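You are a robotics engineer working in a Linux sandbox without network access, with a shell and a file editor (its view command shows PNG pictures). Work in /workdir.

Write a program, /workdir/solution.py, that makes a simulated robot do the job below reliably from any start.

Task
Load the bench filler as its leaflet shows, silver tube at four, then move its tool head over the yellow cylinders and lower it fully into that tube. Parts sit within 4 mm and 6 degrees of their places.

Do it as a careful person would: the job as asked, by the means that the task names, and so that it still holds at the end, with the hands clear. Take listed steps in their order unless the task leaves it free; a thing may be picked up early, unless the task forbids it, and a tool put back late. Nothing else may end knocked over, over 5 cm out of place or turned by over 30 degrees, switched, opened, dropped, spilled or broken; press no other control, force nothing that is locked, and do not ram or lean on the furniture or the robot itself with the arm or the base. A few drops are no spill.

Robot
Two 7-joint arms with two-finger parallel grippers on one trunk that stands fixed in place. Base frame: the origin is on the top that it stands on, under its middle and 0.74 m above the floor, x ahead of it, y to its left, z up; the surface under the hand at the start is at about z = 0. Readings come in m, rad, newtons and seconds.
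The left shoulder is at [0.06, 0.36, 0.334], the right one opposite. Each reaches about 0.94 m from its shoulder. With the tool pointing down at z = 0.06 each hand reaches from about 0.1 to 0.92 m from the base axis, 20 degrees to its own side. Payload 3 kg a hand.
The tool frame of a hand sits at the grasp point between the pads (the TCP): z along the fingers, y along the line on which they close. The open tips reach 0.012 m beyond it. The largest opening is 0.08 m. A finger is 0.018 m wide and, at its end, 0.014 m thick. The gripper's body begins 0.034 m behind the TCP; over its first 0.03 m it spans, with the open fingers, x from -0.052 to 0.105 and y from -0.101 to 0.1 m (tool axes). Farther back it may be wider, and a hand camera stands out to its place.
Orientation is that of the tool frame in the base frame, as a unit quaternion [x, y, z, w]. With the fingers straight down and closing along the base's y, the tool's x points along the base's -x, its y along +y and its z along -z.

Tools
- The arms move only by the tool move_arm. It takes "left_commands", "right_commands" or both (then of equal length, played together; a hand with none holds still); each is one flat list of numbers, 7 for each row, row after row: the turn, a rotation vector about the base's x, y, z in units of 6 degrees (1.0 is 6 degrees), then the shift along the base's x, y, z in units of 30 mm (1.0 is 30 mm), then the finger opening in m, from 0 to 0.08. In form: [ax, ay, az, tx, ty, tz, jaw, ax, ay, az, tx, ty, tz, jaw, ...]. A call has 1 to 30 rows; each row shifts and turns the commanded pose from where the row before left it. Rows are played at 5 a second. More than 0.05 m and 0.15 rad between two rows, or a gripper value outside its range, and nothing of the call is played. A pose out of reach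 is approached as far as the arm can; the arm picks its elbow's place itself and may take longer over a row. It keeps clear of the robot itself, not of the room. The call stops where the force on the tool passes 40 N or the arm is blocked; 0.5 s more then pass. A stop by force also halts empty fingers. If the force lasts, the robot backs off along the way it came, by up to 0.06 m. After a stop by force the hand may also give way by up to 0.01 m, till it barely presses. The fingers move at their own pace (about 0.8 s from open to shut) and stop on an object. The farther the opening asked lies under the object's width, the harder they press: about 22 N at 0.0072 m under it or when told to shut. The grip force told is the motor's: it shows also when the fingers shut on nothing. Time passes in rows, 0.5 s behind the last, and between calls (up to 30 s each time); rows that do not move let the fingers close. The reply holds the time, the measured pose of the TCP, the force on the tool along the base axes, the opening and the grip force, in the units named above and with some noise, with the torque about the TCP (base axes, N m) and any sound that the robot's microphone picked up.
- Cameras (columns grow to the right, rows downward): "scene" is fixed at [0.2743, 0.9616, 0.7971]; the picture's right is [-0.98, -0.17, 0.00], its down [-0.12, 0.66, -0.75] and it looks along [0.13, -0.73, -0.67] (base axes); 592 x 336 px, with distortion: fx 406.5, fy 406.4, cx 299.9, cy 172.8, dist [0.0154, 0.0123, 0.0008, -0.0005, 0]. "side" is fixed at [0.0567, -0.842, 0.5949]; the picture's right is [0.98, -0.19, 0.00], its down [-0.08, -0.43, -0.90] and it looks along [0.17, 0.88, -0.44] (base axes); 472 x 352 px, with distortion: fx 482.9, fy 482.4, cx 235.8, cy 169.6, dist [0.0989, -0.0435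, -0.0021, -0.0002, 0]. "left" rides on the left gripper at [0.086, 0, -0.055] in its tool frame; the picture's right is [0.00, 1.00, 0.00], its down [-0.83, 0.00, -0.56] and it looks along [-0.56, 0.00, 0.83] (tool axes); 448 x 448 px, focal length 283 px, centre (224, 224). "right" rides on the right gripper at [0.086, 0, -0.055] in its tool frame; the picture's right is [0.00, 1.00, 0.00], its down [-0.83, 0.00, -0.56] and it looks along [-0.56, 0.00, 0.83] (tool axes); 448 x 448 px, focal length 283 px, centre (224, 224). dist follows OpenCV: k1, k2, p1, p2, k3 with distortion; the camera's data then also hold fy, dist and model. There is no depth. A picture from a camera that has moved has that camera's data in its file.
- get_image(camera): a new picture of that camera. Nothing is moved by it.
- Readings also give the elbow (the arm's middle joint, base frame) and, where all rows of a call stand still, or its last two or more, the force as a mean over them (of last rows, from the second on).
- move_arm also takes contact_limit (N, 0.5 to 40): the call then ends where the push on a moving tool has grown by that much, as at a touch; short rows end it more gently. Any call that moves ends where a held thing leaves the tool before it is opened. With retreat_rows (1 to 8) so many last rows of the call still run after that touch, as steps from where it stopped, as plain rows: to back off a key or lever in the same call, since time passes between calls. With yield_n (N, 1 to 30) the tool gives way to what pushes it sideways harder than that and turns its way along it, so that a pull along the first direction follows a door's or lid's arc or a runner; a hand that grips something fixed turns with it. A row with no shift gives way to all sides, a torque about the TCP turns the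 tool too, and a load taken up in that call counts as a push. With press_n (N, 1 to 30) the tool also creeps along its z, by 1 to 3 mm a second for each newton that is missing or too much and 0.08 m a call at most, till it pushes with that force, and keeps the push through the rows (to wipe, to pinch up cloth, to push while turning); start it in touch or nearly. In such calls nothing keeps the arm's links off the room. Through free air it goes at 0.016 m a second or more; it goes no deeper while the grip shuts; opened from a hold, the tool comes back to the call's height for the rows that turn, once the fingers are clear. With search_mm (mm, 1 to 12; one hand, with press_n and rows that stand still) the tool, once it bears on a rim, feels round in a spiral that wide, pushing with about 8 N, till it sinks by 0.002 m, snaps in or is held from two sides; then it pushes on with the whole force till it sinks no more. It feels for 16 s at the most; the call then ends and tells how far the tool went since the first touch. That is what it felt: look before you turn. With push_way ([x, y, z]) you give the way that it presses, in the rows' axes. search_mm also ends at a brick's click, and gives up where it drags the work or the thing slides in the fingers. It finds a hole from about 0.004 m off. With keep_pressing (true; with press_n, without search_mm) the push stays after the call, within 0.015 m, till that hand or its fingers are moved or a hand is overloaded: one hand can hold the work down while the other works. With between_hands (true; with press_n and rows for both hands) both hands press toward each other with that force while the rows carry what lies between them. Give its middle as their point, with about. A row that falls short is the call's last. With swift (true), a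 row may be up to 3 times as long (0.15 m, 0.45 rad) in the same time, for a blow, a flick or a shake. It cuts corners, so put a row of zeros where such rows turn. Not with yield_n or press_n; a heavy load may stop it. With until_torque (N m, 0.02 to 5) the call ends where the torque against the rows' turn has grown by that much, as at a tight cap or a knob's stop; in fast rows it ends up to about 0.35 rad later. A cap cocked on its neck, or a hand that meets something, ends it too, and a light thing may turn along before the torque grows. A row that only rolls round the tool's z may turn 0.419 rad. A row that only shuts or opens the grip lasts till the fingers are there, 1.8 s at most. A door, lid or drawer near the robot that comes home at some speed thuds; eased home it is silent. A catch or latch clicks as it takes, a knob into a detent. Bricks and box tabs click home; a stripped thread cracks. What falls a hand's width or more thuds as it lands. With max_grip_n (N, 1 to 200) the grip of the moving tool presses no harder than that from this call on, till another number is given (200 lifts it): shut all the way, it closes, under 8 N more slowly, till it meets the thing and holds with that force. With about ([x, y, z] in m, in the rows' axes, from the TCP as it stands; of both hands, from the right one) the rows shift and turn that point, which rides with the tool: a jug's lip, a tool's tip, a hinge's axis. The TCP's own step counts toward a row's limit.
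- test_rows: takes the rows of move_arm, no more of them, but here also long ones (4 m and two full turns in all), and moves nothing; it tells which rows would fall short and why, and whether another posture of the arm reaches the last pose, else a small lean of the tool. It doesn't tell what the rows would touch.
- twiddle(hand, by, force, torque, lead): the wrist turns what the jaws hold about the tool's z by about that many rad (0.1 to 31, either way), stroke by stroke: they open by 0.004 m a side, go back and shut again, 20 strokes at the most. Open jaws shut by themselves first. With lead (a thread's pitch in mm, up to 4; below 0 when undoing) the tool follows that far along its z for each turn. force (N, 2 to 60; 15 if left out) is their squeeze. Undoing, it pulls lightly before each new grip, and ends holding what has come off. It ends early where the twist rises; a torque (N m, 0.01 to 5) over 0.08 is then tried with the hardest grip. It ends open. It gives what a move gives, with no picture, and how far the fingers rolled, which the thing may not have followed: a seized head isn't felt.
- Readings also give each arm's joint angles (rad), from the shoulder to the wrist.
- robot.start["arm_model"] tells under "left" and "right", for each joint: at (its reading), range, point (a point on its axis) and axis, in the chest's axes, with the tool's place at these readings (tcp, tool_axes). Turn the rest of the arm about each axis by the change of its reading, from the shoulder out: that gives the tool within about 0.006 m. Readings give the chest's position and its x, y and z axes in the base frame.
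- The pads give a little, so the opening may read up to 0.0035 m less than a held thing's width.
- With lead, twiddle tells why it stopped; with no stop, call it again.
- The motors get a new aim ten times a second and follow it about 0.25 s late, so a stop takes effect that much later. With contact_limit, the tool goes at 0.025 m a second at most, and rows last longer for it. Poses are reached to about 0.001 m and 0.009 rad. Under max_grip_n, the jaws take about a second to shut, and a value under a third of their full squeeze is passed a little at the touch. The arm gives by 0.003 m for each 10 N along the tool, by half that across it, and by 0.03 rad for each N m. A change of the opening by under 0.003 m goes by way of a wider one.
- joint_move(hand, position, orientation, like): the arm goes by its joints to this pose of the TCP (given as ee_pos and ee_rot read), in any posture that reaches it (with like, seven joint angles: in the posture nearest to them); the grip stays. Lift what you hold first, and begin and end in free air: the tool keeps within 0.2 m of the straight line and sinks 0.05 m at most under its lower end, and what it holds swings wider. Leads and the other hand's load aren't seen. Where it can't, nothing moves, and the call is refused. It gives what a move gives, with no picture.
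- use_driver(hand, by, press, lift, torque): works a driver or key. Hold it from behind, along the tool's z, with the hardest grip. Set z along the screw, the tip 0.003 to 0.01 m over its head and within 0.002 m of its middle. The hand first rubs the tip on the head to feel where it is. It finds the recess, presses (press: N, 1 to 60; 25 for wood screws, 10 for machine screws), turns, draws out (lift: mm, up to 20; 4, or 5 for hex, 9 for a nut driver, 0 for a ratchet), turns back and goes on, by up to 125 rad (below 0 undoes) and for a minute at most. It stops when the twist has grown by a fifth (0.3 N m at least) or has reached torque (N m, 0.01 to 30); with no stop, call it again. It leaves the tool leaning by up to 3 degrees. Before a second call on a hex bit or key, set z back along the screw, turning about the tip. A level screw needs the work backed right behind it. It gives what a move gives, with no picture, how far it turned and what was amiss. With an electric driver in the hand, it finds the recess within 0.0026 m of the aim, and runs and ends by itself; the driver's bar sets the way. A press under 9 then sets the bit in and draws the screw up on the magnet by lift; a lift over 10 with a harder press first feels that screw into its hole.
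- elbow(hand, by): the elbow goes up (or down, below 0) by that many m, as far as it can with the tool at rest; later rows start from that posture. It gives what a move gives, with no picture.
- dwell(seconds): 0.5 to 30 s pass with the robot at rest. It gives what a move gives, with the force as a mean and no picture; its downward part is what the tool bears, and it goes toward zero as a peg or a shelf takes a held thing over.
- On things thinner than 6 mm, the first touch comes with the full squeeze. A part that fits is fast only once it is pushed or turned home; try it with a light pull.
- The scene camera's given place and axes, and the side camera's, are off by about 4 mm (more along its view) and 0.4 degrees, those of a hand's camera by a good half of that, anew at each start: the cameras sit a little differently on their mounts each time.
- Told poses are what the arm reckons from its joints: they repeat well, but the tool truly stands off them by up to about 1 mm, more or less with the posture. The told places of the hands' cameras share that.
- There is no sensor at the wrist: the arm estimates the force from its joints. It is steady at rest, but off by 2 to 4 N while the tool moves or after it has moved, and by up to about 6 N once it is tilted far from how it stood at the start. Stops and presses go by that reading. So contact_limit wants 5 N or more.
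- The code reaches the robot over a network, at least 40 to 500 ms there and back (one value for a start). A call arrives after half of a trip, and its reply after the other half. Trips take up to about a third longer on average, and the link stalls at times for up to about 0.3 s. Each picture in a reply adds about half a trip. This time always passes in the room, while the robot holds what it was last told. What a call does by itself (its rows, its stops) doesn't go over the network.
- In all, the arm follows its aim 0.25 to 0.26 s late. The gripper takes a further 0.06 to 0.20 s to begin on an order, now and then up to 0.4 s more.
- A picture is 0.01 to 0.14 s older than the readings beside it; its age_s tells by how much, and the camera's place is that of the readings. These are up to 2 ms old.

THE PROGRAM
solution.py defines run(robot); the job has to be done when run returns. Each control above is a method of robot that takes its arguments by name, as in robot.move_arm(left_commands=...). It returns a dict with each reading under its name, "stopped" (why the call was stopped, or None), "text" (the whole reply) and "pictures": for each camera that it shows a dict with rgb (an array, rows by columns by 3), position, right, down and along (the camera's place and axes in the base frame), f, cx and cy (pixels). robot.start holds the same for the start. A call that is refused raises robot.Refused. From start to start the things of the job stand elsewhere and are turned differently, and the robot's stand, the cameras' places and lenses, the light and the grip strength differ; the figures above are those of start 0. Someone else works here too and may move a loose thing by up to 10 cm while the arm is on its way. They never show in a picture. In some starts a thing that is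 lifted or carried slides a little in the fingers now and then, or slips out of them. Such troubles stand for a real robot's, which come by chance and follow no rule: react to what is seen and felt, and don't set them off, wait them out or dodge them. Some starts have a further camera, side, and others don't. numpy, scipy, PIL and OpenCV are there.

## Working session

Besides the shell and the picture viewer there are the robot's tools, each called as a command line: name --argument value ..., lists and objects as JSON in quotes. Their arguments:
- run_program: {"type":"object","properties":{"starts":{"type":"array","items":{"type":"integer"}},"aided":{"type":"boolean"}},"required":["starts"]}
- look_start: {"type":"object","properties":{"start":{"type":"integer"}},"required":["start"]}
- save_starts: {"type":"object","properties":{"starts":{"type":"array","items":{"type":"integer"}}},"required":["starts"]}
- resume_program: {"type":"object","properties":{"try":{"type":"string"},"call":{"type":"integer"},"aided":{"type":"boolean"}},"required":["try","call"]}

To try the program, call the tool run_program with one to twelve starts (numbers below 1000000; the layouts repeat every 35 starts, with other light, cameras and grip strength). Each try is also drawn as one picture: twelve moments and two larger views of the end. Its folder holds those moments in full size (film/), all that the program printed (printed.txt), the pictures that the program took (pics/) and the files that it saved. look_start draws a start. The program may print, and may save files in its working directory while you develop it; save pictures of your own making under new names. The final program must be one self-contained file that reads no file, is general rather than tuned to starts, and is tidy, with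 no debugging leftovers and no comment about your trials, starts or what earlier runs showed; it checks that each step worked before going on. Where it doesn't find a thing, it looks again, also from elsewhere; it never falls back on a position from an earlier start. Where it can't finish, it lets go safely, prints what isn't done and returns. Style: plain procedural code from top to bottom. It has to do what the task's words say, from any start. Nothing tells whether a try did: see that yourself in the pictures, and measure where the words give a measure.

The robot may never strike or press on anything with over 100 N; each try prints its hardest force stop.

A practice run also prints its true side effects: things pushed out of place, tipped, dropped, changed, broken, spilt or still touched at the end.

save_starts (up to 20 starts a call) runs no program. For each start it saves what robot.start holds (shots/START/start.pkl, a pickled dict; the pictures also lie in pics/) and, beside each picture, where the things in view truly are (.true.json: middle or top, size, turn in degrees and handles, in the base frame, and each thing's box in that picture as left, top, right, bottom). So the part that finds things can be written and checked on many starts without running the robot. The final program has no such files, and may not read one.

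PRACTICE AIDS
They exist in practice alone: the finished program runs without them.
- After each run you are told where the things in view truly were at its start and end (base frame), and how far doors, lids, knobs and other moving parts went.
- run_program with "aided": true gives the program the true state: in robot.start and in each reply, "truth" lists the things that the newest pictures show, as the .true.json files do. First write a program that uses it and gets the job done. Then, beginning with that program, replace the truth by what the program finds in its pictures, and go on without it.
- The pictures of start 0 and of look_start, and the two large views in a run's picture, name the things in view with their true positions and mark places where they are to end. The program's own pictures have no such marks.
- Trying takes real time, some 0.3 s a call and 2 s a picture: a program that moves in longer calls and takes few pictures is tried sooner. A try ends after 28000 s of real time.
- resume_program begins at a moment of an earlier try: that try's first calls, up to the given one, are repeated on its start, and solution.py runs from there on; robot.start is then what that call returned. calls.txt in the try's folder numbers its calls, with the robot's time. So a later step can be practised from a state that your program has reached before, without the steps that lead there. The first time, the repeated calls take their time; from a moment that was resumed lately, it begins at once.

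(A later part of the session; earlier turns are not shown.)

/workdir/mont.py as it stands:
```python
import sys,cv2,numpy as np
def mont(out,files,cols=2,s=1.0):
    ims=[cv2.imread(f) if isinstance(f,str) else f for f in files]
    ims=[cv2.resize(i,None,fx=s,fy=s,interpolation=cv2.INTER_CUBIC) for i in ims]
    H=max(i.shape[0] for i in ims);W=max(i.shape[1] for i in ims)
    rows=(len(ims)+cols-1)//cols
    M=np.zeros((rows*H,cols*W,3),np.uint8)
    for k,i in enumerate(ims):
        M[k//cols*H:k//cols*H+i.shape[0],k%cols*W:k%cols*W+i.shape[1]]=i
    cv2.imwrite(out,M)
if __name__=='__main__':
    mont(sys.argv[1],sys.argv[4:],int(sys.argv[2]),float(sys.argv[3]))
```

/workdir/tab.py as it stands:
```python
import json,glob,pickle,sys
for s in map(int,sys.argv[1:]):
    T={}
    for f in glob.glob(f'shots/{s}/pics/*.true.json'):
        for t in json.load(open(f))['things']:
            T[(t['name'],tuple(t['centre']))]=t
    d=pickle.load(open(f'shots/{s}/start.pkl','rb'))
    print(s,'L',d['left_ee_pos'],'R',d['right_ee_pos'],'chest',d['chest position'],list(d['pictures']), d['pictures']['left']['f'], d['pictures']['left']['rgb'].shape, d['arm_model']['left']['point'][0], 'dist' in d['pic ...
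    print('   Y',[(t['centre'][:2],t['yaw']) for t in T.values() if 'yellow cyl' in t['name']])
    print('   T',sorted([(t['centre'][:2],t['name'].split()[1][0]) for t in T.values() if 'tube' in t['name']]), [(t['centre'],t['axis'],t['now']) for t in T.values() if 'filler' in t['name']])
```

```bash
cd /workdir; sed -i "s/(t\['centre'\],t\['axis'\],t\['now'\])/(t['name'][7:],t['centre'],t.get('now'))/" tab.py; python3 tab.py $(seq 0 19) | sed "s/\['scene', 'right', 'left', 'side'\] 283.3 (448, 448, 3) \[0.06, 0.36, 0.0\] False//"; python3 -c "
import json
for t in json.load(open('shots/2/pics/000_scene.true.json'))['things']:
    if 'leaf' in t['name'] or 'chart' in t['name']: print(t)"
```

```text
0 L [0.5505, 0.5887, 0.3159] R [0.3609, -0.3773, 0.3237] chest [0.0001, 0.0001, 0.3338] 
   Y [([0.234, -0.029], -133.0), ([0.166, -0.184], -36.0), ([0.348, -0.165], -67.0), ([0.333, -0.257], 77.0), ([0.432, -0.17], -88.0)]
   T [([0.239, 0.52], 'b'), ([0.297, 0.52], 's'), ([0.355, 0.52], 'b'), ([0.413, 0.52], 'b'), ([0.471, 0.52], 'b')] [('carriage', [0.415, 0.4, 0.182], 0.0), ('tool head', [0.361, 0.4, 0.249], 0.0)]
1 L [0.5033, 0.6703, 0.3376] R [0.4703, -0.3302, 0.3074] chest [0.0, -0.0, 0.3338] 
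   Y [([0.178, -0.073], 80.0), ([0.229, -0.179], 109.0), ([0.241, 0.051], -131.0), ([0.388, -0.211], -164.0), ([0.348, -0.08], 39.0)]
   T [([0.239, 0.57], 'b'), ([0.297, 0.57], 's'), ([0.355, 0.57], 'b'), ([0.413, 0.57], 'b'), ([0.471, 0.57], 'b')] [('tool head', [0.361, 0.45, 0.249], 0.0), ('carriage', [0.415, 0.45, 0.182], 0.0)]
2 L [0.479, 0.0789, 0.3902] R [0.5691, -0.3616, 0.3234] chest [-0.0002, 0.0, 0.334] 
   Y [([0.224, -0.049], -133.0), ([0.257, -0.149], -101.0), ([0.376, -0.099], -92.0), ([0.358, -0.207], 54.0), ([0.455, -0.057], 93.0)]
   T [([0.239, 0.57], 'b'), ([0.297, 0.57], 's'), ([0.355, 0.57], 'b'), ([0.413, 0.57], 'b'), ([0.471, 0.57], 'b')] [('leaflet', [0.614, 0.02, 0.133], None)]
3 L [0.4586, 0.3368, 0.376] R [0.584, -0.147, 0.3124] chest [-0.0, 0.0003, 0.3342] 
   Y [([0.082, 0.204], -112.0), ([0.166, 0.02], -126.0), ([0.298, -0.018], -108.0), ([0.384, -0.098], 4.0), ([0.429, 0.0], -84.0)]
   T [([0.239, 0.67], 'b'), ([0.297, 0.67], 's'), ([0.355, 0.67], 'b'), ([0.413, 0.67], 'b'), ([0.471, 0.67], 'b')] [('tool head', [0.361, 0.55, 0.249], 0.0), ('carriage', [0.415, 0.55, 0.182], 0.0), ('leaflet', [0.606, 0.164, 0.133], None)]
4 L [0.5672, 0.771, 0.2885] R [0.5075, -0.3212, 0.3068] chest [-0.0002, 0.0, 0.3341] 
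   Y [([0.142, 0.072], -177.0), ([0.242, -0.076], 13.0), ([0.351, -0.071], 166.0), ([0.382, -0.209], 42.0), ([0.432, -0.094], -93.0)]
   T [([0.239, 0.57], 'b'), ([0.297, 0.57], 's'), ([0.355, 0.57], 'b'), ([0.413, 0.57], 'b'), ([0.471, 0.57], 'b')] [('carriage', [0.415, 0.45, 0.182], 0.0), ('tool head', [0.361, 0.45, 0.249], 0.0), ('leaflet', [0.599, 0.018, 0.133], None)]
5 L [0.5338, 0.1112, 0.3942] R [0.5204, -0.3632, 0.2948] chest [-0.0, 0.0002, 0.334] 
   Y [([0.177, -0.038], 56.0), ([0.205, -0.126], -97.0), ([0.418, -0.107], 170.0), ([0.303, -0.238], -71.0), ([0.437, -0.186], 3.0)]
   T [([0.239, 0.57], 'b'), ([0.297, 0.57], 's'), ([0.355, 0.57], 'b'), ([0.413, 0.57], 'b'), ([0.471, 0.57], 'b')] [('leaflet', [0.59, 0.089, 0.133], None)]
6 L [0.4848, 0.0202, 0.3776] R [0.422, -0.4525, 0.3377] chest [0.0001, -0.0, 0.3339] 
   Y [([0.235, -0.109], 3.0), ([0.219, -0.222], 163.0), ([0.343, -0.175], -91.0), ([0.324, -0.282], -113.0), ([0.428, -0.194], -97.0)]
   T [([0.239, 0.47], 'b'), ([0.297, 0.47], 's'), ([0.355, 0.47], 'b'), ([0.413, 0.47], 'b'), ([0.471, 0.47], 'b')] [('leaflet', [0.59, -0.053, 0.133], None)]
7 L [0.5068, 0.6655, 0.3428] R [0.5205, -0.3554, 0.3005] chest [0.0001, 0.0001, 0.3339] 
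   Y [([0.133, -0.013], -47.0), ([0.248, -0.176], -78.0), ([0.34, -0.066], -166.0), ([0.391, -0.201], -24.0), ([0.433, -0.081], -34.0)]
   T [([0.239, 0.57], 'b'), ([0.297, 0.57], 's'), ([0.355, 0.57], 'b'), ([0.413, 0.57], 'b'), ([0.471, 0.57], 'b')] [('tool head', [0.361, 0.45, 0.249], 0.0), ('carriage', [0.415, 0.45, 0.182], 0.0)]
8 L [0.4821, 0.0567, 0.3671] R [0.5415, -0.3549, 0.3898] chest [0.0, -0.0001, 0.334] 
   Y [([0.262, -0.039], 7.0), ([0.101, -0.168], 166.0), ([0.35, -0.066], 178.0), ([0.296, -0.216], 150.0), ([0.437, -0.168], 88.0)]
   T [([0.239, 0.57], 'b'), ([0.297, 0.57], 's'), ([0.355, 0.57], 'b'), ([0.413, 0.57], 'b'), ([0.471, 0.57], 'b')] [('leaflet', [0.614, 0.02, 0.133], None), ('tool head', [0.361, 0.45, 0.249], 0.0)]
9 L [0.4245, 0.5682, 0.3726] R [0.5123, -0.3626, 0.3143] chest [-0.0001, -0.0001, 0.3339] 
   Y [([0.167, -0.081], -108.0), ([0.188, -0.226], 39.0), ([0.282, -0.082], -73.0), ([0.352, -0.197], -47.0), ([0.43, -0.08], -70.0)]
   T [([0.239, 0.57], 'b'), ([0.297, 0.57], 's'), ([0.355, 0.57], 'b'), ([0.413, 0.57], 'b'), ([0.471, 0.57], 'b')] [('tool head', [0.361, 0.45, 0.249], 0.0), ('carriage', [0.415, 0.45, 0.182], 0.0)]
10 L [0.4955, 0.2138, 0.3307] R [0.4713, -0.2145, 0.2933] chest [0.0001, -0.0002, 0.3338] 
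   Y [([0.24, 0.03], -163.0), ([0.247, -0.191], -116.0), ([0.352, -0.015], -105.0), ([0.343, -0.109], -22.0), ([0.443, -0.042], 8.0)]
   T [([0.239, 0.62], 'b'), ([0.297, 0.62], 's'), ([0.355, 0.62], 'b'), ([0.413, 0.62], 'b'), ([0.471, 0.62], 'b')] [('leaflet', [0.611, 0.101, 0.133], None), ('tool head', [0.361, 0.5, 0.249], 0.0), ('carriage', [0.415, 0.5, 0.182], 0.0)]
11 L [0.4306, 0.5575, 0.3886] R [0.5086, -0.3849, 0.3356] chest [-0.0, -0.0, 0.3341] 
   Y [([0.085, -0.111], 54.0), ([0.244, -0.182], -156.0), ([0.225, -0.075], -169.0), ([0.408, -0.215], -89.0), ([0.422, -0.13], 109.0)]
   T [([0.239, 0.57], 'b'), ([0.297, 0.57], 's'), ([0.355, 0.57], 'b'), ([0.413, 0.57], 'b'), ([0.471, 0.57], 'b')] [('tool head', [0.361, 0.45, 0.249], 0.0), ('carriage', [0.415, 0.45, 0.182], 0.0)]
12 L [0.4494, 0.5166, 0.3368] R [0.4703, -0.4674, 0.3913] chest [0.0001, 0.0002, 0.3339] 
   Y [([0.115, -0.155], -155.0), ([0.221, -0.27], 0.0), ([0.208, -0.113], 112.0), ([0.397, -0.21], 28.0), ([0.42, -0.115], -80.0)]
   T [([0.239, 0.52], 'b'), ([0.297, 0.52], 's'), ([0.355, 0.52], 'b'), ([0.413, 0.52], 'b'), ([0.471, 0.52], 'b')] [('tool head', [0.361, 0.4, 0.249], 0.0), ('carriage', [0.415, 0.4, 0.182], 0.0)]
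13 L [0.5112, 0.0868, 0.3416] R [0.5122, -0.3778, 0.3415] chest [0.0001, -0.0, 0.3339] 
   Y [([0.217, 0.002], -79.0), ([0.179, -0.171], -157.0), ([0.324, -0.131], -153.0), ([0.332, -0.278], -22.0), ([0.429, -0.168], 104.0)]
   T [([0.239, 0.52], 'b'), ([0.297, 0.52], 's'), ([0.355, 0.52], 'b'), ([0.413, 0.52], 'b'), ([0.471, 0.52], 'b')] [('leaflet', [0.61, -0.035, 0.133], None), ('tool head', [0.361, 0.4, 0.249], 0.0), ('carriage', [0.415, 0.4, 0.182], 0.0)]
14 L [0.4605, 0.3728, 0.3659] R [0.5432, -0.0946, 0.3789] chest [0.0001, -0.0, 0.3339] 
   Y [([0.091, 0.137], 31.0), ([0.22, 0.01], -14.0), ([0.363, 0.009], -51.0), ([0.39, -0.124], -177.0), ([0.465, 0.001], 30.0)]
   T [([0.239, 0.67], 'b'), ([0.297, 0.67], 's'), ([0.355, 0.67], 'b'), ([0.413, 0.67], 'b'), ([0.471, 0.67], 'b')] [('tool head', [0.361, 0.55, 0.249], 0.0), ('carriage', [0.415, 0.55, 0.182], 0.0), ('leaflet', [0.617, 0.136, 0.133], None)]
15 L [0.518, 0.2471, 0.2923] R [0.5623, -0.2684, 0.2868] chest [0.0001, -0.0, 0.3341] 
   Y [([0.223, 0.071], 178.0), ([0.142, -0.104], -17.0), ([0.257, -0.04], -128.0), ([0.341, -0.151], 3.0), ([0.371, -0.057], -89.0)]
   T [([0.239, 0.62], 'b'), ([0.297, 0.62], 's'), ([0.355, 0.62], 'b'), ([0.413, 0.62], 'b'), ([0.471, 0.62], 'b')] [('leaflet', [0.607, 0.097, 0.133], None), ('carriage', [0.415, 0.5, 0.182], 0.0), ('tool head', [0.361, 0.5, 0.249], 0.0)]
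16 L [0.5855, 0.7481, 0.3211] R [0.4896, -0.2613, 0.3717] chest [0.0, -0.0001, 0.3341] 
   Y [([0.201, 0.04], -165.0), ([0.254, -0.101], 19.0), ([0.353, -0.08], -75.0), ([0.344, -0.214], 37.0), ([0.442, -0.114], -58.0)]
   T [([0.239, 0.57], 'b'), ([0.297, 0.57], 's'), ([0.355, 0.57], 'b'), ([0.413, 0.57], 'b'), ([0.471, 0.57], 'b')] [('carriage', [0.415, 0.45, 0.182], 0.0), ('tool head', [0.361, 0.45, 0.249], 0.0), ('leaflet', [0.615, 0.022, 0.133], None)]
17 L [0.5076, 0.2559, 0.3267] R [0.6618, -0.2221, 0.3545] chest [-0.0002, 0.0, 0.3338] 
   Y [([0.088, 0.059], 18.0), ([0.192, -0.084], 108.0), ([0.289, -0.05], 44.0), ([0.397, -0.162], 153.0), ([0.39, -0.03], -105.0)]
   T [([0.239, 0.62], 'b'), ([0.297, 0.62], 's'), ([0.355, 0.62], 'b'), ([0.413, 0.62], 'b'), ([0.471, 0.62], 'b')] [('tool head', [0.361, 0.5, 0.249], 0.0), ('carriage', [0.415, 0.5, 0.182], 0.0), ('leaflet', [0.585, 0.042, 0.133], None)]
18 L [0.4623, 0.4263, 0.3865] R [0.5559, -0.0601, 0.3444] chest [0.0002, 0.0001, 0.3339] 
   Y [([0.059, 0.135], -105.0), ([0.16, -0.123], -99.0), ([0.237, 0.075], 21.0), ([0.252, -0.013], 92.0), ([0.384, -0.013], -137.0)]
   T [([0.239, 0.67], 'b'), ([0.297, 0.67], 's'), ([0.355, 0.67], 'b'), ([0.413, 0.67], 'b'), ([0.471, 0.67], 'b')] [('tool head', [0.361, 0.55, 0.249], 0.0), ('carriage', [0.415, 0.55, 0.182], 0.0), ('leaflet', [0.598, 0.129, 0.133], None)]
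19 L [0.5571, 0.1914, 0.34] R [0.588, -0.3702, 0.3191] chest [-0.0, -0.0, 0.3341] 
   Y [([0.165, -0.025], 156.0), ([0.236, -0.14], -46.0), ([0.252, 0.001], 81.0), ([0.285, -0.234], -54.0), ([0.458, -0.069], 5.0)]
   T [([0.239, 0.57], 'b'), ([0.297, 0.57], 's'), ([0.355, 0.57], 'b'), ([0.413, 0.57], 'b'), ([0.471, 0.57], 'b')] [('leaflet', [0.614, 0.02, 0.133], None), ('carriage', [0.415, 0.45, 0.182], 0.0), ('tool head', [0.361, 0.45, 0.249], 0.0)]
{'name': 'hose chart', 'centre': [0.624, -0.54, 0.133], 'size': [0.42, 0.193, 0.265], 'yaw': -90.0, 'tilt': 0, 'foot_top_z': [0.0, 0.265], 'box': [228, 14, 288, 90]}
{'name': 'filler leaflet', 'centre': [0.614, 0.02, 0.133], 'size': [0.42, 0.193, 0.265], 'yaw': -90.0, 'tilt': 0, 'foot_top_z': [0.0, 0.265], 'box': [183, 51, 269, 200]}
```

save_starts --starts '[20,21,22,23,24,25,26,27,28,29,30,31,32,33,34]'

```text
shots/20: start.pkl, pics/000_scene.true.json, pics/000_right.true.json, pics/000_left.true.json, pics/000_side.true.json
shots/21: start.pkl, pics/000_scene.true.json, pics/000_right.true.json, pics/000_left.true.json, pics/000_side.true.json
shots/22: start.pkl, pics/000_scene.true.json, pics/000_right.true.json, pics/000_left.true.json, pics/000_side.true.json
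shots/23: start.pkl, pics/000_scene.true.json, pics/000_right.true.json, pics/000_left.true.json, pics/000_side.true.json
shots/24: start.pkl, pics/000_scene.true.json, pics/000_right.true.json, pics/000_left.true.json, pics/000_side.true.json
shots/25: start.pkl, pics/000_scene.true.json, pics/000_right.true.json, pics/000_left.true.json, pics/000_side.true.json
shots/26: start.pkl, pics/000_scene.true.json, pics/000_right.true.json, pics/000_left.true.json, pics/000_side.true.json
shots/27: start.pkl, pics/000_scene.true.json, pics/000_right.true.json, pics/000_left.true.json, pics/000_side.true.json
shots/28: start.pkl, pics/000_scene.true.json, pics/000_right.true.json, pics/000_left.true.json, pics/000_side.true.json
shots/29: start.pkl, pics/000_scene.true.json, pics/000_right.true.json, pics/000_left.true.json, pics/000_side.true.json
shots/30: start.pkl, pics/000_scene.true.json, pics/000_right.true.json, pics/000_left.true.json, pics/000_side.true.json
shots/31: start.pkl, pics/000_scene.true.json, pics/000_right.true.json, pics/000_left.true.json, pics/000_side.true.json
shots/32: start.pkl, pics/000_scene.true.json, pics/000_right.true.json, pics/000_left.true.json, pics/000_side.true.json
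shots/33: start.pkl, pics/000_scene.true.json, pics/000_right.true.json, pics/000_left.true.json, pics/000_side.true.json
shots/34: start.pkl, pics/000_scene.true.json, pics/000_right.true.json, pics/000_left.true.json, pics/000_side.true.json
```

```bash
cd /workdir; cat > tab2.py <<'E'
import json,glob,pickle,sys,numpy as np
def truth(s):
    T={}
    for f in glob.glob(f'shots/{s}/pics/*.true.json'):
        for t in json.load(open(f))['things']:
            T[(t['name'],tuple(t['centre']))]=t
    return list(T.values())
if __name__=='__main__':
  allY=[]
  for s in range(35):
    T=truth(s)
    d=pickle.load(open(f'shots/{s}/start.pkl','rb'))
    Y=np.array([t['centre'][:2] for t in T if 'yellow cyl' in t['name']])
    tb=sorted([(t['centre'][:2],t['name'].split()[1][0]) for t in T if 'tube' in t['name']])
    ry=tb[0][0][1]
    D=np.linalg.norm(Y[:,None]-Y[None],axis=2)+np.eye(5)
    allY.append(Y)
    print(s,'L',np.round(d['left_ee_pos'],2),'R',np.round(d['right_ee_pos'],2),tb[0][0],''.join(t[1] for t in tb),'Yx',Y[:,0].min(),Y[:,0].max(),'Yy',Y[:,1].min(),Y[:,1].max(),'mind %.3f'%D.min(),[t['centre'][:2] for t in T if 'leaf' in t['name']], np.round(d['left_ee_rot'],1))
E
python3 tab2.py
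```

```text
0 L [0.55 0.59 0.32] R [ 0.36 -0.38  0.32] [0.239, 0.52] bsbbb Yx 0.166 0.432 Yy -0.257 -0.029 mind 0.084 [] [0. 1. 0. 0.]
1 L [0.5  0.67 0.34] R [ 0.47 -0.33  0.31] [0.239, 0.57] bsbbb Yx 0.178 0.388 Yy -0.211 0.051 mind 0.118 [] [-0.  1.  0.  0.]
2 L [0.48 0.08 0.39] R [ 0.57 -0.36  0.32] [0.239, 0.57] bsbbb Yx 0.224 0.455 Yy -0.207 -0.049 mind 0.089 [[0.614, 0.02]] [-0.  1.  0.  0.]
3 L [0.46 0.34 0.38] R [ 0.58 -0.15  0.31] [0.239, 0.67] bsbbb Yx 0.082 0.429 Yy -0.098 0.204 mind 0.108 [[0.606, 0.164]] [0. 1. 0. 0.]
4 L [0.57 0.77 0.29] R [ 0.51 -0.32  0.31] [0.239, 0.57] bsbbb Yx 0.142 0.432 Yy -0.209 0.072 mind 0.084 [[0.599, 0.018]] [-0.  1. -0. -0.]
5 L [0.53 0.11 0.39] R [ 0.52 -0.36  0.29] [0.239, 0.57] bsbbb Yx 0.177 0.437 Yy -0.238 -0.038 mind 0.081 [[0.59, 0.089]] [0. 1. 0. 0.]
6 L [0.48 0.02 0.38] R [ 0.42 -0.45  0.34] [0.239, 0.47] bsbbb Yx 0.219 0.428 Yy -0.282 -0.109 mind 0.087 [[0.59, -0.053]] [-0.  1.  0.  0.]
7 L [0.51 0.67 0.34] R [ 0.52 -0.36  0.3 ] [0.239, 0.57] bsbbb Yx 0.133 0.433 Yy -0.201 -0.013 mind 0.094 [] [ 0.  1.  0. -0.]
8 L [0.48 0.06 0.37] R [ 0.54 -0.35  0.39] [0.239, 0.57] bsbbb Yx 0.101 0.437 Yy -0.216 -0.039 mind 0.092 [[0.614, 0.02]] [0. 1. 0. 0.]
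9 L [0.42 0.57 0.37] R [ 0.51 -0.36  0.31] [0.239, 0.57] bsbbb Yx 0.167 0.43 Yy -0.226 -0.08 mind 0.115 [] [0. 1. 0. 0.]
10 L [0.5  0.21 0.33] R [ 0.47 -0.21  0.29] [0.239, 0.62] bsbbb Yx 0.24 0.443 Yy -0.191 0.03 mind 0.094 [[0.611, 0.101]] [-0.  1.  0.  0.]
11 L [0.43 0.56 0.39] R [ 0.51 -0.38  0.34] [0.239, 0.57] bsbbb Yx 0.085 0.422 Yy -0.215 -0.075 mind 0.086 [] [0. 1. 0. 0.]
12 L [0.45 0.52 0.34] R [ 0.47 -0.47  0.39] [0.239, 0.52] bsbbb Yx 0.115 0.42 Yy -0.27 -0.113 mind 0.098 [] [0. 1. 0. 0.]
13 L [0.51 0.09 0.34] R [ 0.51 -0.38  0.34] [0.239, 0.52] bsbbb Yx 0.179 0.429 Yy -0.278 0.002 mind 0.111 [[0.61, -0.035]] [0. 1. 0. 0.]
14 L [0.46 0.37 0.37] R [ 0.54 -0.09  0.38] [0.239, 0.67] bsbbb Yx 0.091 0.465 Yy -0.124 0.137 mind 0.102 [[0.617, 0.136]] [0. 1. 0. 0.]
15 L [0.52 0.25 0.29] R [ 0.56 -0.27  0.29] [0.239, 0.62] bsbbb Yx 0.142 0.371 Yy -0.151 0.071 mind 0.099 [[0.607, 0.097]] [0. 1. 0. 0.]
16 L [0.59 0.75 0.32] R [ 0.49 -0.26  0.37] [0.239, 0.57] bsbbb Yx 0.201 0.442 Yy -0.214 0.04 mind 0.095 [[0.615, 0.022]] [0. 1. 0. 0.]
17 L [0.51 0.26 0.33] R [ 0.66 -0.22  0.35] [0.239, 0.62] bsbbb Yx 0.088 0.397 Yy -0.162 0.059 mind 0.103 [[0.585, 0.042]] [0. 1. 0. 0.]
18 L [0.46 0.43 0.39] R [ 0.56 -0.06  0.34] [0.239, 0.67] bsbbb Yx 0.059 0.384 Yy -0.123 0.135 mind 0.089 [[0.598, 0.129]] [0. 1. 0. 0.]
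19 L [0.56 0.19 0.34] R [ 0.59 -0.37  0.32] [0.239, 0.57] bsbbb Yx 0.165 0.458 Yy -0.234 0.001 mind 0.091 [[0.614, 0.02]] [-0.  1. -0.  0.]
20 L [0.58 0.76 0.31] R [ 0.53 -0.29  0.39] [0.239, 0.57] bsbbb Yx 0.182 0.426 Yy -0.17 0.042 mind 0.103 [[0.612, -0.004]] [-0.  1. -0.  0.]
21 L [0.4  0.6  0.39] R [ 0.51 -0.29  0.37] [0.239, 0.57] bsbbb Yx 0.112 0.466 Yy -0.165 0.033 mind 0.086 [] [0. 1. 0. 0.]
22 L [0.52 0.64 0.3 ] R [ 0.57 -0.35  0.33] [0.239, 0.57] bsbbb Yx 0.177 0.434 Yy -0.219 -0.022 mind 0.117 [] [ 0.  1.  0. -0.]
23 L [0.42 0.58 0.37] R [ 0.46 -0.36  0.33] [0.239, 0.57] bsbbb Yx 0.132 0.454 Yy -0.205 -0.073 mind 0.092 [] [0. 1. 0. 0.]
24 L [0.5  0.16 0.4 ] R [ 0.48 -0.33  0.32] [0.239, 0.57] bsbbb Yx 0.138 0.433 Yy -0.172 0.031 mind 0.090 [[0.614, 0.02]] [-0.  1.  0. -0.]
25 L [0.49 0.32 0.35] R [ 0.64 -0.12  0.33] [0.239, 0.67] bsbbb Yx 0.192 0.444 Yy -0.086 0.115 mind 0.101 [[0.605, 0.092]] [0. 1. 0. 0.]
26 L [0.51 0.66 0.3 ] R [ 0.59 -0.32  0.38] [0.239, 0.57] bsbbb Yx 0.189 0.437 Yy -0.222 -0.056 mind 0.085 [] [-0.  1. -0.  0.]
27 L [0.55 0.03 0.36] R [ 0.42 -0.52  0.34] [0.239, 0.47] bsbbb Yx 0.091 0.413 Yy -0.252 -0.111 mind 0.100 [[0.601, -0.101]] [0. 1. 0. 0.]
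28 L [0.5  0.68 0.32] R [ 0.48 -0.28  0.32] [0.239, 0.57] bsbbb Yx 0.147 0.401 Yy -0.212 0.065 mind 0.112 [] [0. 1. 0. 0.]
29 L [0.5  0.29 0.3 ] R [ 0.55 -0.2   0.33] [0.239, 0.67] bsbbb Yx 0.145 0.446 Yy -0.087 0.059 mind 0.105 [[0.607, 0.161]] [0. 1. 0. 0.]
30 L [0.47 0.25 0.35] R [ 0.65 -0.14  0.36] [0.239, 0.67] bsbbb Yx 0.147 0.465 Yy -0.126 0.056 mind 0.101 [[0.614, 0.12]] [0. 1. 0. 0.]
31 L [0.5  0.1  0.34] R [ 0.49 -0.28  0.3 ] [0.239, 0.57] bsbbb Yx 0.242 0.443 Yy -0.21 -0.05 mind 0.099 [[0.608, 0.066]] [0. 1. 0. 0.]
32 L [0.58 0.75 0.3 ] R [ 0.45 -0.3   0.37] [0.239, 0.57] bsbbb Yx 0.171 0.439 Yy -0.201 0.049 mind 0.092 [] [0. 1. 0. 0.]
33 L [0.43 0.56 0.33] R [ 0.42 -0.32  0.29] [0.239, 0.57] bsbbb Yx 0.165 0.404 Yy -0.253 -0.066 mind 0.089 [] [0. 1. 0. 0.]
34 L [0.2  0.76 0.39] R [ 0.62 -0.12  0.3 ] [0.239, 0.67] bsbbb Yx 0.109 0.459 Yy -0.104 0.136 mind 0.108 [[0.612, 0.139]] [0. 1. 0. 0.]
```

look_start --start 3

```text
clock: 0.0
left_ee_pos: [0.4586, 0.3368, 0.376]
left_ee_rot: [0.0, 1.0, 0.0, 0.0]
left_contact_force: [0.0, 0.0, 0.0]
left_torque: [0.0, 0.0, 0.0]
left_gripper_width: 0.0799
left_grip_force: 0.1
left_joint angles: [0.063, -0.489, -0.005, 2.447, -0.002, 1.183, 0.059]
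left_elbow: [-0.0152, 0.3652, 0.6518]
right_ee_pos: [0.584, -0.147, 0.3124]
right_ee_rot: [0.0, 1.0, 0.0, 0.0]
right_contact_force: [0.0, 0.0, 0.0]
right_torque: [0.0, 0.0, 0.0]
right_gripper_width: 0.0799
right_grip_force: 0.1
right_joint angles: [0.3, 0.072, 0.087, 2.032, -0.007, 1.038, 0.391]
right_elbow: [0.1579, -0.322, 0.643]
chest position: [-0.0, 0.0003, 0.3342]
chest axes: [[1.0, 0.0, 0.0], [0.0, 1.0, 0.0], [0.0, 0.0, 1.0]]
pictures: runs/003_start3/pics/000_scene.png, runs/003_start3/pics/000_right.png, runs/003_start3/pics/000_left.png, runs/003_start3/pics/000_side.png
```

```bash
cd /workdir; python3 mont.py v/a.png 2 1.5 runs/003_start3/pics/000_{scene,right,left,side}.png
```

```text
(no output)
```

View /workdir/v/a.png

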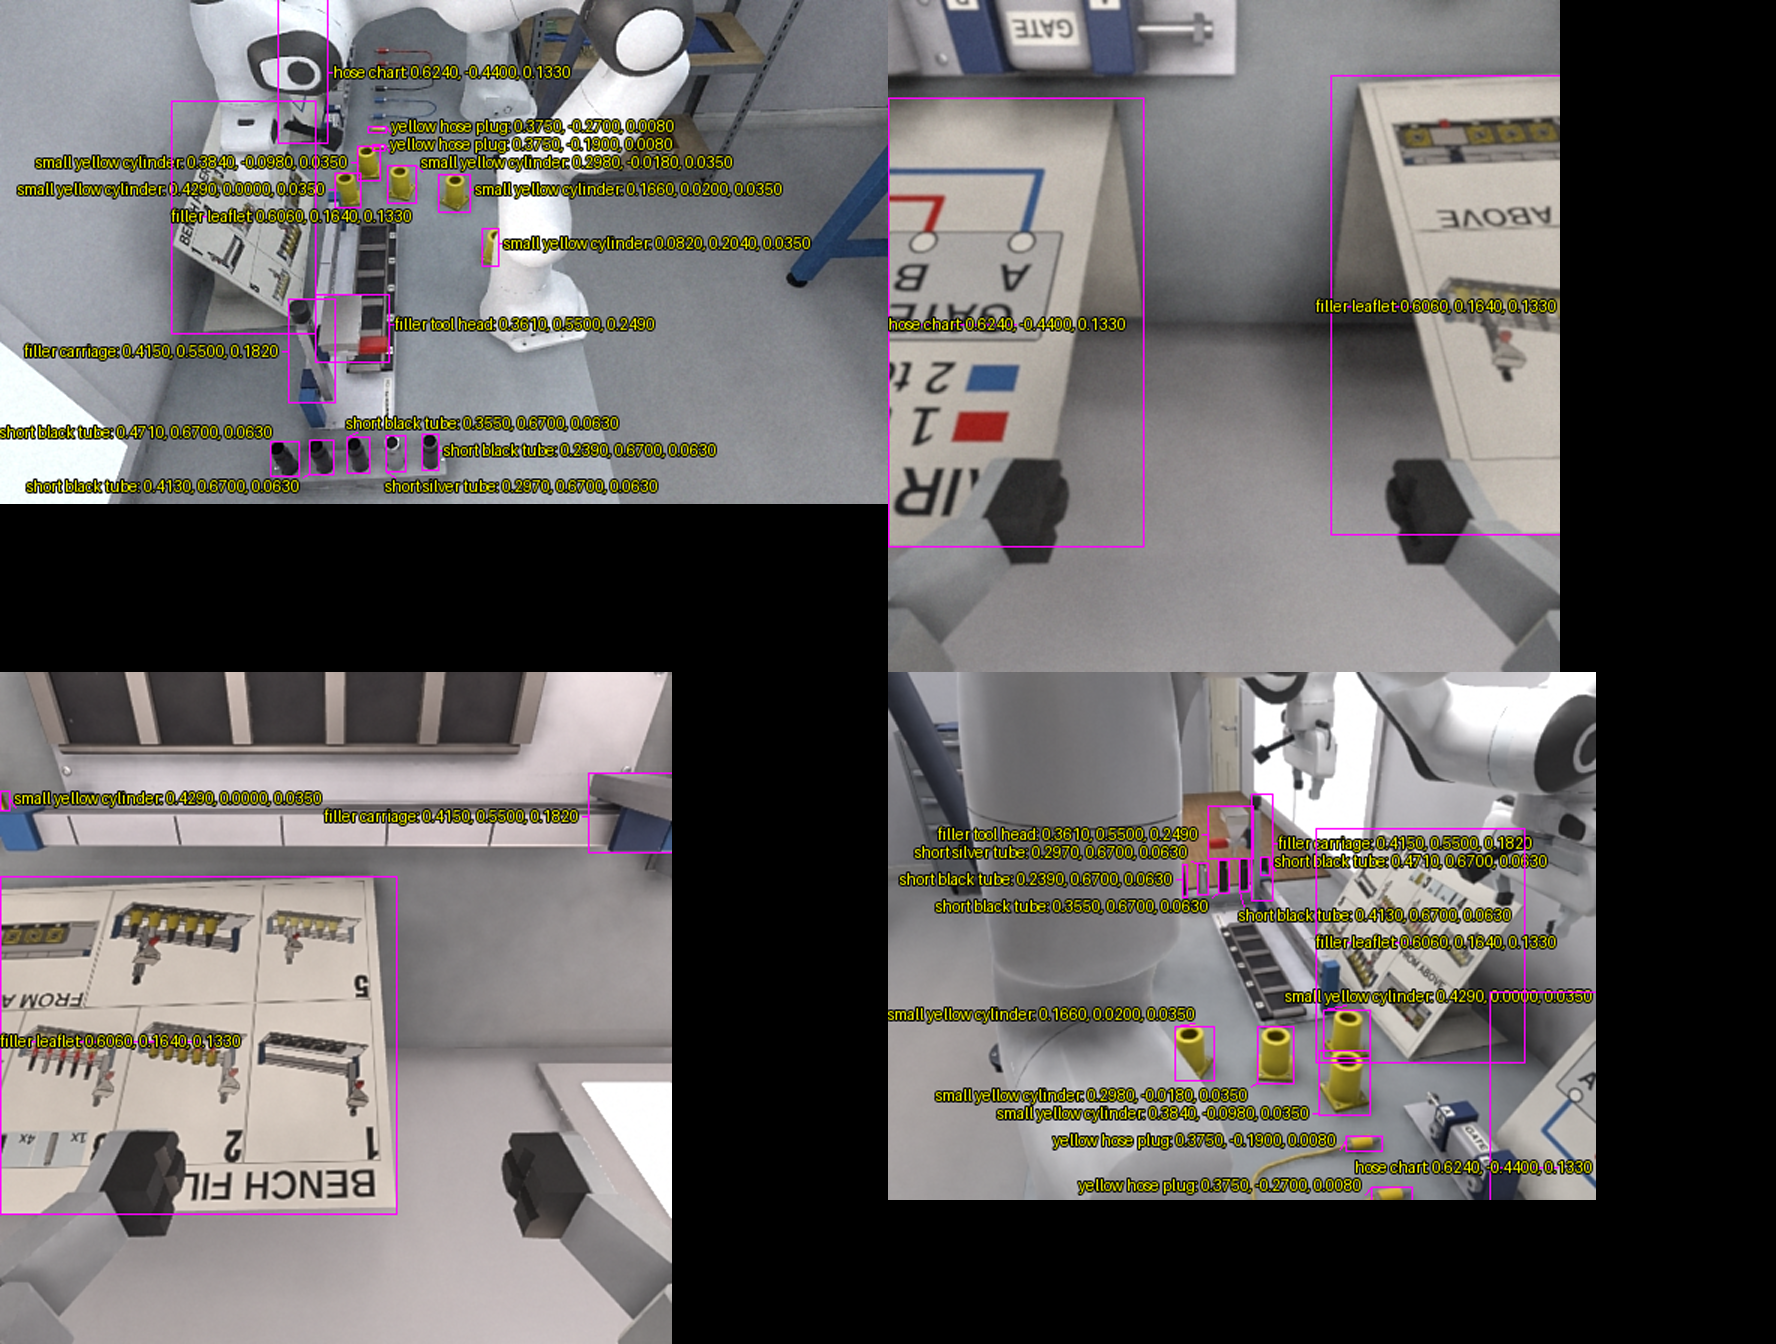

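```bash
cd /workdir; cat > lib0.py <<'E'
import numpy as np, cv2, pickle
from scipy.spatial.transform import Rotation as Rot
DOWN=np.diag([-1.,1.,-1.])
S={}
def ori(yaw=0,pitch=0,roll=0):
    # pitch>0: fingers lean away from the camera side
    return Rot.from_euler('z',yaw,degrees=True).as_matrix()@Rot.from_euler('y',-pitch,degrees=True).as_matrix()@Rot.from_euler('x',roll,degrees=True).as_matrix()@DOWN
def pose(h):
    r=S['r']; return np.array(r[h+'_ee_pos']),Rot.from_quat(r[h+'_ee_rot']).as_matrix()
def go(robot,h,way,jaw=0.08,step=0.04,**kw):
    p,R=pose(h); rows=[]
    for q,Q in way:
        q=np.array(q,float); w=Rot.from_matrix(Q@R.T).as_rotvec()
        n=int(max(1,np.ceil(np.linalg.norm(q-p)/step),np.ceil(np.linalg.norm(w)/0.14)))
        rows+=[list(np.degrees(w)/6/n)+list((q-p)/0.03/n)+[jaw]]*n
        p,R=q,Q
    for i in range(0,len(rows),30):
        r=robot.move_arm(**{h+'_commands':[float(x) for row in rows[i:i+30] for x in row]},**kw); S['r']=r
        if r['stopped']: print('STOP',r['stopped']); break
    a,A=pose(h)
    print('go',h,np.round(p,4),'err',np.round((a-p)*1000,1),np.round(np.degrees(Rot.from_matrix(A@R.T).as_rotvec()),2),'t',r['clock'],list(r['pictures']),r[h+'_contact_force'],r[h+'_joint angles'],r[h+'_gripper_width'])
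    return r
CAM=np.array([0.086,0,-0.055])
def camgo(robot,h,c,R,**kw):
    return go(robot,h,[(np.array(c)-R@CAM,R)],**kw)
P=[]
def snap(robot,cam,name=''):
    r=robot.get_image(camera=cam); P.append((name,cam,r['pictures'][cam],{k:v for k,v in S['r'].items() if k not in('pictures','text')})); pickle.dump(P,open('P.pkl','wb')); return r
E
cat lib0.py > solution.py; cat >> solution.py <<'E'
def run(robot):
    S['r']=robot.start
    r=go(robot,'right',[((0.45,-0.4,0.35),ori())]); print(r['text'])
    n=np.array([-0.81,0,0.59]); u=np.array([0.59,0,0.81]); c=np.array([0.606,0.164,0.133])
    camgo(robot,'left',c+0.32*n+0.05*u,ori(0,20)); r=snap(robot,'left'); print(r['text'], list(r))
    for du in (0.075,-0.02):
        for dy in (0.13,0,-0.13):
            camgo(robot,'left',c+0.15*n+du*u+[0,dy,0],ori(0,15)); snap(robot,'left')
    camgo(robot,'left',(0.33,0.2,0.5),ori(0,-25)); snap(robot,'left')
    camgo(robot,'left',(0.33,0.45,0.55),ori(0,-25)); snap(robot,'left')
    camgo(robot,'left',(0.33,0.67,0.5),ori(0,-25)); snap(robot,'left')
    camgo(robot,'left',(0.25,0.3,0.5),ori(0,0)); snap(robot,'left')
    camgo(robot,'left',(0.25,0.3,0.25),ori(0,0)); snap(robot,'left')
    camgo(robot,'left',(0.28,0.3,0.15),ori(0,0)); snap(robot,'left')
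    camgo(robot,'left',(0.28,0.2,0.15),ori(0,0)); snap(robot,'left')
    camgo(robot,'left',(0.28,0.2,0.3),ori(0,0))
    camgo(robot,'left',(0.355,0.25,0.3),ori(90,0)); snap(robot,'left')
    camgo(robot,'left',(0.355,0.3,0.27),ori(90,35)); snap(robot,'left'); snap(robot,'side'); snap(robot,'scene')
    camgo(robot,'left',(0.22,0.33,0.3),ori(55,25)); snap(robot,'left')
E
```

```text
(no output)
```

run_program --starts '[3]' --aided true

```text
start 3: the program ran to its end; ended at 53 s after 38 calls; force stops 0; side effects: none; picture: runs/004_start3/film.png
truly, at the start (base frame, m): small yellow cylinder middle [0.082, 0.204, 0.035], turned -112.0 degrees; short black tube middle [0.239, 0.67, 0.063], turned -90.0 degrees; small yellow cylinder middle [0.166, 0.02, 0.035], turned -126.0 degrees; short black tube middle [0.471, 0.67, 0.063], turned -90.0 degrees; small yellow cylinder middle [0.298, -0.018, 0.035], turned -108.0 degrees; short black tube middle [0.355, 0.67, 0.063], turned -90.0 degrees; small yellow cylinder middle [0.384, -0.098, 0.035], turned 4.0 degrees; short silver tube middle [0.297, 0.67, 0.063], turned -90.0 degrees; small yellow cylinder middle [0.429, 0.0, 0.035], turned -84.0 degrees; short black tube middle [0.413, 0.67, 0.063], turned -90.0 degrees; filler tool head middle [0.361, 0.55, 0.249], slid to 0.0 (shut 0.0, open 0.04); filler carriage middle [0.415, 0.55, 0.182], slid to 0.0 (shut 0.0, open 0.407); filler leaflet middle [0.606, 0.164, 0.133], turned -88.0 degrees; hose chart middle [0.624, -0.44, 0.133], turned -90.0 degrees; yellow hose plug middle [0.375, -0.19, 0.008], turned -90.0 degrees; yellow hose plug middle [0.375, -0.27, 0.008], turned -90.0 degrees
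truly, at the end (base frame, m): small yellow cylinder middle [0.082, 0.204, 0.035], turned -112.0 degrees; short black tube middle [0.239, 0.67, 0.063], turned -90.0 degrees; small yellow cylinder middle [0.166, 0.02, 0.035], turned -126.0 degrees; short black tube middle [0.471, 0.67, 0.063], turned -90.0 degrees; small yellow cylinder middle [0.298, -0.018, 0.035], turned -108.0 degrees; short black tube middle [0.355, 0.67, 0.063], turned -90.0 degrees; small yellow cylinder middle [0.384, -0.098, 0.035], turned 4.0 degrees; short silver tube middle [0.297, 0.67, 0.063], turned -90.0 degrees; small yellow cylinder middle [0.429, 0.0, 0.035], turned -84.0 degrees; short black tube middle [0.413, 0.67, 0.063], turned -90.0 degrees; filler tool head middle [0.361, 0.55, 0.249], slid to 0.0 (shut 0.0, open 0.04); filler carriage middle [0.415, 0.55, 0.182], slid to 0.0 (shut 0.0, open 0.407); hose chart middle [0.624, -0.44, 0.133], turned -90.0 degrees; blue hose plug middle [0.375, -0.41, 0.008], turned -90.0 degrees; blue hose plug middle [0.375, -0.33, 0.008], turned -90.0 degrees; yellow hose plug middle [0.375, -0.27, 0.008], turned -90.0 degrees
truly, parts that move: filler tool head slides from 0 (shut) to 40 (open) mm: 0 at the start, 0 to 0 on the way, 0 at the end; filler carriage slides from 0 (shut) to 407 (open) mm: 0 at the start, 0 to 0 on the way, 0 at the end
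o left [0.6261 0.164  0.2514] err [ 0.1 -1.1 -0.4] [0.2  0.18 0.26] t 8.8 [] [0.7, -0.8, -1.0] [0.136, 0.154, 0.213, 2.173, -0.222, 0.586, 0.517] 0.0799
go left [0.6261 0.034  0.2514] err [-0.4  0.2  0.8] [ 0.24 -0.17 -0.08] t 11.0 [] [0.2, -1.1, -0.6] [0.307, 0.307, 0.25, 1.95, -0.337, 0.693, 0.775] 0.0799
go left [0.57   0.294  0.1744] err [-0.2  0.8 -0.1] [-0.08 -0.4  -0.24] t 13.7 [] [0.3, -1.7, 0.2] [-0.014, 0.091, 0.129, 2.524, -0.15, 0.264, 0.25] 0.0799
go left [0.57   0.164  0.1744] err [ 1.  -0.3  0.4] [-0.16  0.3   0.33] t 16.0 [] [-0.1, -0.1, -0.8] [0.188, 0.171, 0.166, 2.386, -0.326, 0.36, 0.646] 0.0799
go left [0.57   0.034  0.1744] err [-0.3 -0.4 -1. ] [ 0.03 -0.06 -0.23] t 18.1 [] [0.5, -1.1, -0.5] [0.389, 0.318, 0.187, 2.157, -0.433, 0.483, 0.923] 0.0799
go left [0.3847 0.2    0.4138] err [-0.9  0.4  0.5] [ 0.05 -0.04  0.22] t 21.3 [] [0.1, -1.0, -0.6] [0.202, -0.358, 0.141, 2.19, 0.185, 1.717, 0.318] 0.0799
go left [0.3847 0.45   0.4638] err [ 0.3  0.5 -0.1] [ 0.02 -0.04  0.11] t 24.8 [] [-1.3, -0.8, -0.8] [0.012, -0.415, -0.18, 2.108, -0.136, 1.874, -0.147] 0.0799
go left [0.3847 0.67   0.4138] err [0.  0.  0.1] [-0.02  0.18 -0.11] t 27.3 [] [-0.3, -1.6, -0.6] [-0.145, -0.141, -0.464, 1.972, -0.305, 1.669, -0.571] 0.0799
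go left [0.336 0.3   0.445] err [-0.3  0.6  0.2] [0.   0.11 0.23] t 31.5 [] [-0.2, -1.3, -0.5] [0.068, -0.897, 0.096, 2.531, 0.075, 1.508, 0.127] 0.0799
go left [0.336 0.3   0.195] err [0.4 0.1 0.1] [ 0.    0.   -0.34] t 34.5 [] [-0.7, -1.1, -0.8] [-0.265, -0.719, 0.63, 3.03, 0.564, 0.812, -0.18] 0.0799
go left [0.366 0.3   0.095] err [-0.3 -0.7  0.2] [0.11 0.11 0.23] t 36.6 [] [-0.2, -0.9, -0.1] [-0.538, -0.124, 0.845, 2.983, 0.363, 0.26, -0.045] 0.0799
go left [0.366 0.2   0.095] err [-0.4  0.6  0.9] [ 0.23 -0.11 -0.11] t 38.5 [] [-0.1, -0.3, -0.1] [-0.538, -0.04, 1.052, 2.896, 0.115, 0.269, 0.401] 0.0799
go left [0.366 0.2   0.245] err [-0.4  0.  -0.6] [-0.11 -0.23 -0.23] t 40.7 [] [-0.4, -0.3, -1.5] [-0.211, -0.66, 0.74, 2.798, 0.539, 0.934, 0.07] 0.0799
go left [0.355 0.336 0.245] err [ 0.6 -0.3 -1.3] [-0.08 -0.41  0.32] t 43.9 [] [0.4, -1.0, -0.7] [-0.62, -0.92, 0.78, 2.916, 0.689, 1.08, 1.133] 0.0799
go left [0.355  0.402  0.2743] err [-0.8  0.2 -0.3] [-0.03  0.41  0.04] t 47.0 [] [-1.7, -0.5, -1.0] [-0.754, -1.145, 1.049, 2.918, 0.358, 1.014, 1.288] 0.0799
go left [0.278  0.4129 0.2865] err [30.3 -4.5 -5.4] [ 3.68 -1.14 13.46] t 52.1 [] [-0.7, -1.7, -0.8] [0.951, -1.445, -0.707, 3.032, -1.14, 1.777, 2.037] 0.0799
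```

```bash
cd /workdir; ls runs/004_start3 runs/004_start3/pics; head -60 runs/004_start3/printed.txt | cut -c1-400; python3 -c "
import pickle,cv2
from mont import mont
P=pickle.load(open('runs/004_start3/P.pkl','rb'))
I=[p[2]['rgb'][::-1,::-1,::-1].copy() for p in P]
mont('v/a.png',I[1:7],3,1.45)
mont('v/b.png',[I[0]]+I[7:12],3,1.45)
mont('v/c.png',I[12:16]+[I[16][::-1,::-1].copy(),I[18]],3,1.45)
"
```

```text
runs/004_start3:
P.pkl
calls.txt
film
film.png
pics
printed.txt
solution.py

runs/004_start3/pics:
000_left.json
000_left.png
000_right.json
000_right.png
000_scene.json
000_scene.png
000_side.json
000_side.png
003_left.json
003_left.png
006_left.json
006_left.png
008_left.json
008_left.png
010_left.json
010_left.png
013_left.json
013_left.png
015_left.json
015_left.png
017_left.json
017_left.png
020_left.json
020_left.png
022_left.json
022_left.png
025_left.json
025_left.png
027_left.json
027_left.png
030_left.json
030_left.png
032_left.json
032_left.png
034_left.json
034_left.png
038_left.json
038_left.png
041_left.json
041_left.png
042_side.json
042_side.png
043_scene.json
043_scene.png
045_left.json
045_left.png
go right [ 0.45 -0.4   0.35] err [-0.6  0.2 -0.3] [ 0.23 -0.11  0.  ] t 2.3 [] [-0.7, 0.8, 0.3] [0.079, -0.503, -0.166, 2.522, -0.086, 1.119, -0.03] 0.0799
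clock: 2.3
left_ee_pos: [0.4586, 0.3368, 0.376]
left_ee_rot: [0.0, 1.0, 0.0, 0.0]
left_contact_force: [0.4, -2.2, -1.3]
left_torque: [0.31, 0.1, 0.01]
left_gripper_width: 0.0799
left_grip_force: 0.0
left_joint angles: [0.063, -0.489, -0.005, 2.447, -0.002, 1.183, 0.059]
left_elbow: [-0.0152, 0.3652, 0.6518]
right_ee_pos: [0.4494, -0.3998, 0.3497]
right_ee_rot: [0.0, 1.0, 0.002, 0.001]
right_contact_force: [-0.7, 0.8, 0.3]
right_torque: [-0.12, 0.12, -0.01]
right_gripper_width: 0.0799
right_grip_force: 0.0
right_joint angles: [0.079, -0.503, -0.166, 2.522, -0.086, 1.119, -0.03]
right_elbow: [-0.0199, -0.3801, 0.6501]
right joints allow a turn about the tool's z of: [3.142, -4.538]
chest position: [-0.0, 0.0003, 0.3342]
chest axes: [[1.0, -0.0001, 0.0], [0.0001, 1.0, 0.0], [0.0, 0.0, 1.0]]
go left [0.4759 0.164  0.34  ] err [ 0.1  0.1 -0.2] [0.23 0.08 0.04] t 4.2 [] [-0.8, 0.4, -1.3] [0.14, -0.435, 0.332, 2.58, -0.028, 0.665, 0.483] 0.0799
taken ['stopped', 'text', 'taken', 'truth', 'pictures']
go left [0.6261 0.294  0.2514] err [-0.2  0.3  0.4] [-0.33 -0.06 -0.16] t 6.7 [] [-0.4, -1.8, -0.5] [-0.021, 0.065, 0.14, 2.299, -0.068, 0.517, 0.168] 0.0799
go left [0.6261 0.164  0.2514] err [ 0.1 -1.1 -0.4] [0.2  0.18 0.26] t 8.8 [] [0.7, -0.8, -1.0] [0.136, 0.154, 0.213, 2.173, -0.222, 0.586, 0.517] 0.0799
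go left [0.6261 0.034  0.2514] err [-0.4  0.2  0.8] [ 0.24 -0.17 -0.08] t 11.0 [] [0.2, -1.1, -0.6] [0.307, 0.307, 0.25, 1.95, -0.337, 0.693, 0.775] 0.0799
go left [0.57   0.294  0.1744] err [-0.2  0.8 -0.1] [-0.08 -0.4  -0.24] t 13.7 [] [0.3, -1.7, 0.2] [-0.014, 0.091, 0.129, 2.524, -0.15, 0.264, 0.25] 0.0799
go left [0.57   0.164  0.1744] err [ 1.  -0.3  0.4] [-0.16  0.3   0.33] t 16.0 [] [-0.1, -0.1, -0.8] [0.188, 0.171, 0.166, 2.386, -0.326, 0.36, 0.646] 0.0799
go left [0.57   0.034  0.1744] err [-0.3 -0.4 -1. ] [ 0.03 -0.06 -0.23] t 18.1 [] [0.5, -1.1, -0.5] [0.389, 0.318, 0.187, 2.157, -0.433, 0.483, 0.923] 0.0799
go left [0.3847 0.2    0.4138] err [-0.9  0.4  0.5] [ 0.05 -0.04  0.22] t 21.3 [] [0.1, -1.0, -0.6] [0.202, -0.358, 0.141, 2.19, 0.185, 1.717, 0.318] 0.0799
go left [0.3847 0.45   0.4638] err [ 0.3  0.5 -0.1] [ 0.02 -0.04  0.11] t 24.8 [] [-1.3, -0.8, -0.8] [0.012, -0.415, -0.18, 2.108, -0.136, 1.874, -0.147] 0.0799
go left [0.3847 0.67   0.4138] err [0.  0.  0.1] [-0.02  0.18 -0.11] t 27.3 [] [-0.3, -1.6, -0.6] [-0.145, -0.141, -0.464, 1.972, -0.305, 1.669, -0.571] 0.0799
go left [0.336 0.3   0.445] err [-0.3  0.6  0.2] [0.   0.11 0.23] t 31.5 [] [-0.2, -1.3, -0.5] [0.068, -0.897, 0.096, 2.531, 0.075, 1.508, 0.127] 0.0799
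go left [0.336 0.3   0.195] err [0.4 0.1 0.1] [ 0.    0.   -0.34] t 34.5 [] [-0.7, -1.1, -0.8] [-0.265, -0.719, 0.63, 3.03, 0.564, 0.812, -0.18] 0.0799
go left [0.366 0.3   0.095] err [-0.3 -0.7  0.2] [0.11 0.11 0.23] t 36.6 [] [-0.2, -0.9, -0.1] [-0.538, -0.124, 0.845, 2.983, 0.363, 0.26, -0.045] 0.0799
go left [0.366 0.2   0.095] err [-0.4  0.6  0.9] [ 0.23 -0.11 -0.11] t 38.5 [] [-0.1, -0.3, -0.1] [-0.538, -0.04, 1.052, 2.896, 0.115, 0.269, 0.401] 0.0799
go left [0.366 0.2   0.245] err [-0.4  0.  -0.6] [-0.11 -0.23 -0.23] t 40.7 [] [-0.4, -0.3, -1.5] [-0.211, -0.66, 0.74, 2.798, 0.539, 0.934, 0.07] 0.0799
go left [0.355 0.336 0.245] err [ 0.6 -0.3 -1.3] [-0.08 -0.41  0.32] t 43.9 [] [0.4, -1.0, -0.7] [-0.62, -0.92, 0.78, 2.916, 0.689, 1.08, 1.133] 0.0799
go left [0.355  0.402  0.2743] err [-0.8  0.2 -0.3] [-0.03  0.41  0.04] t 47.0 [] [-1.7, -0.5, -1.0] [-0.754, -1.145, 1.049, 2.918, 0.358, 1.014, 1.288] 0.0799
go left [0.278  0.4129 0.2865] err [30.3 -4.5 -5.4] [ 3.68 -1.14 13.46] t 52.1 [] [-0.7, -1.7, -0.8] [0.951, -1.445, -0.707, 3.032, -1.14, 1.777, 2.037] 0.0799
```

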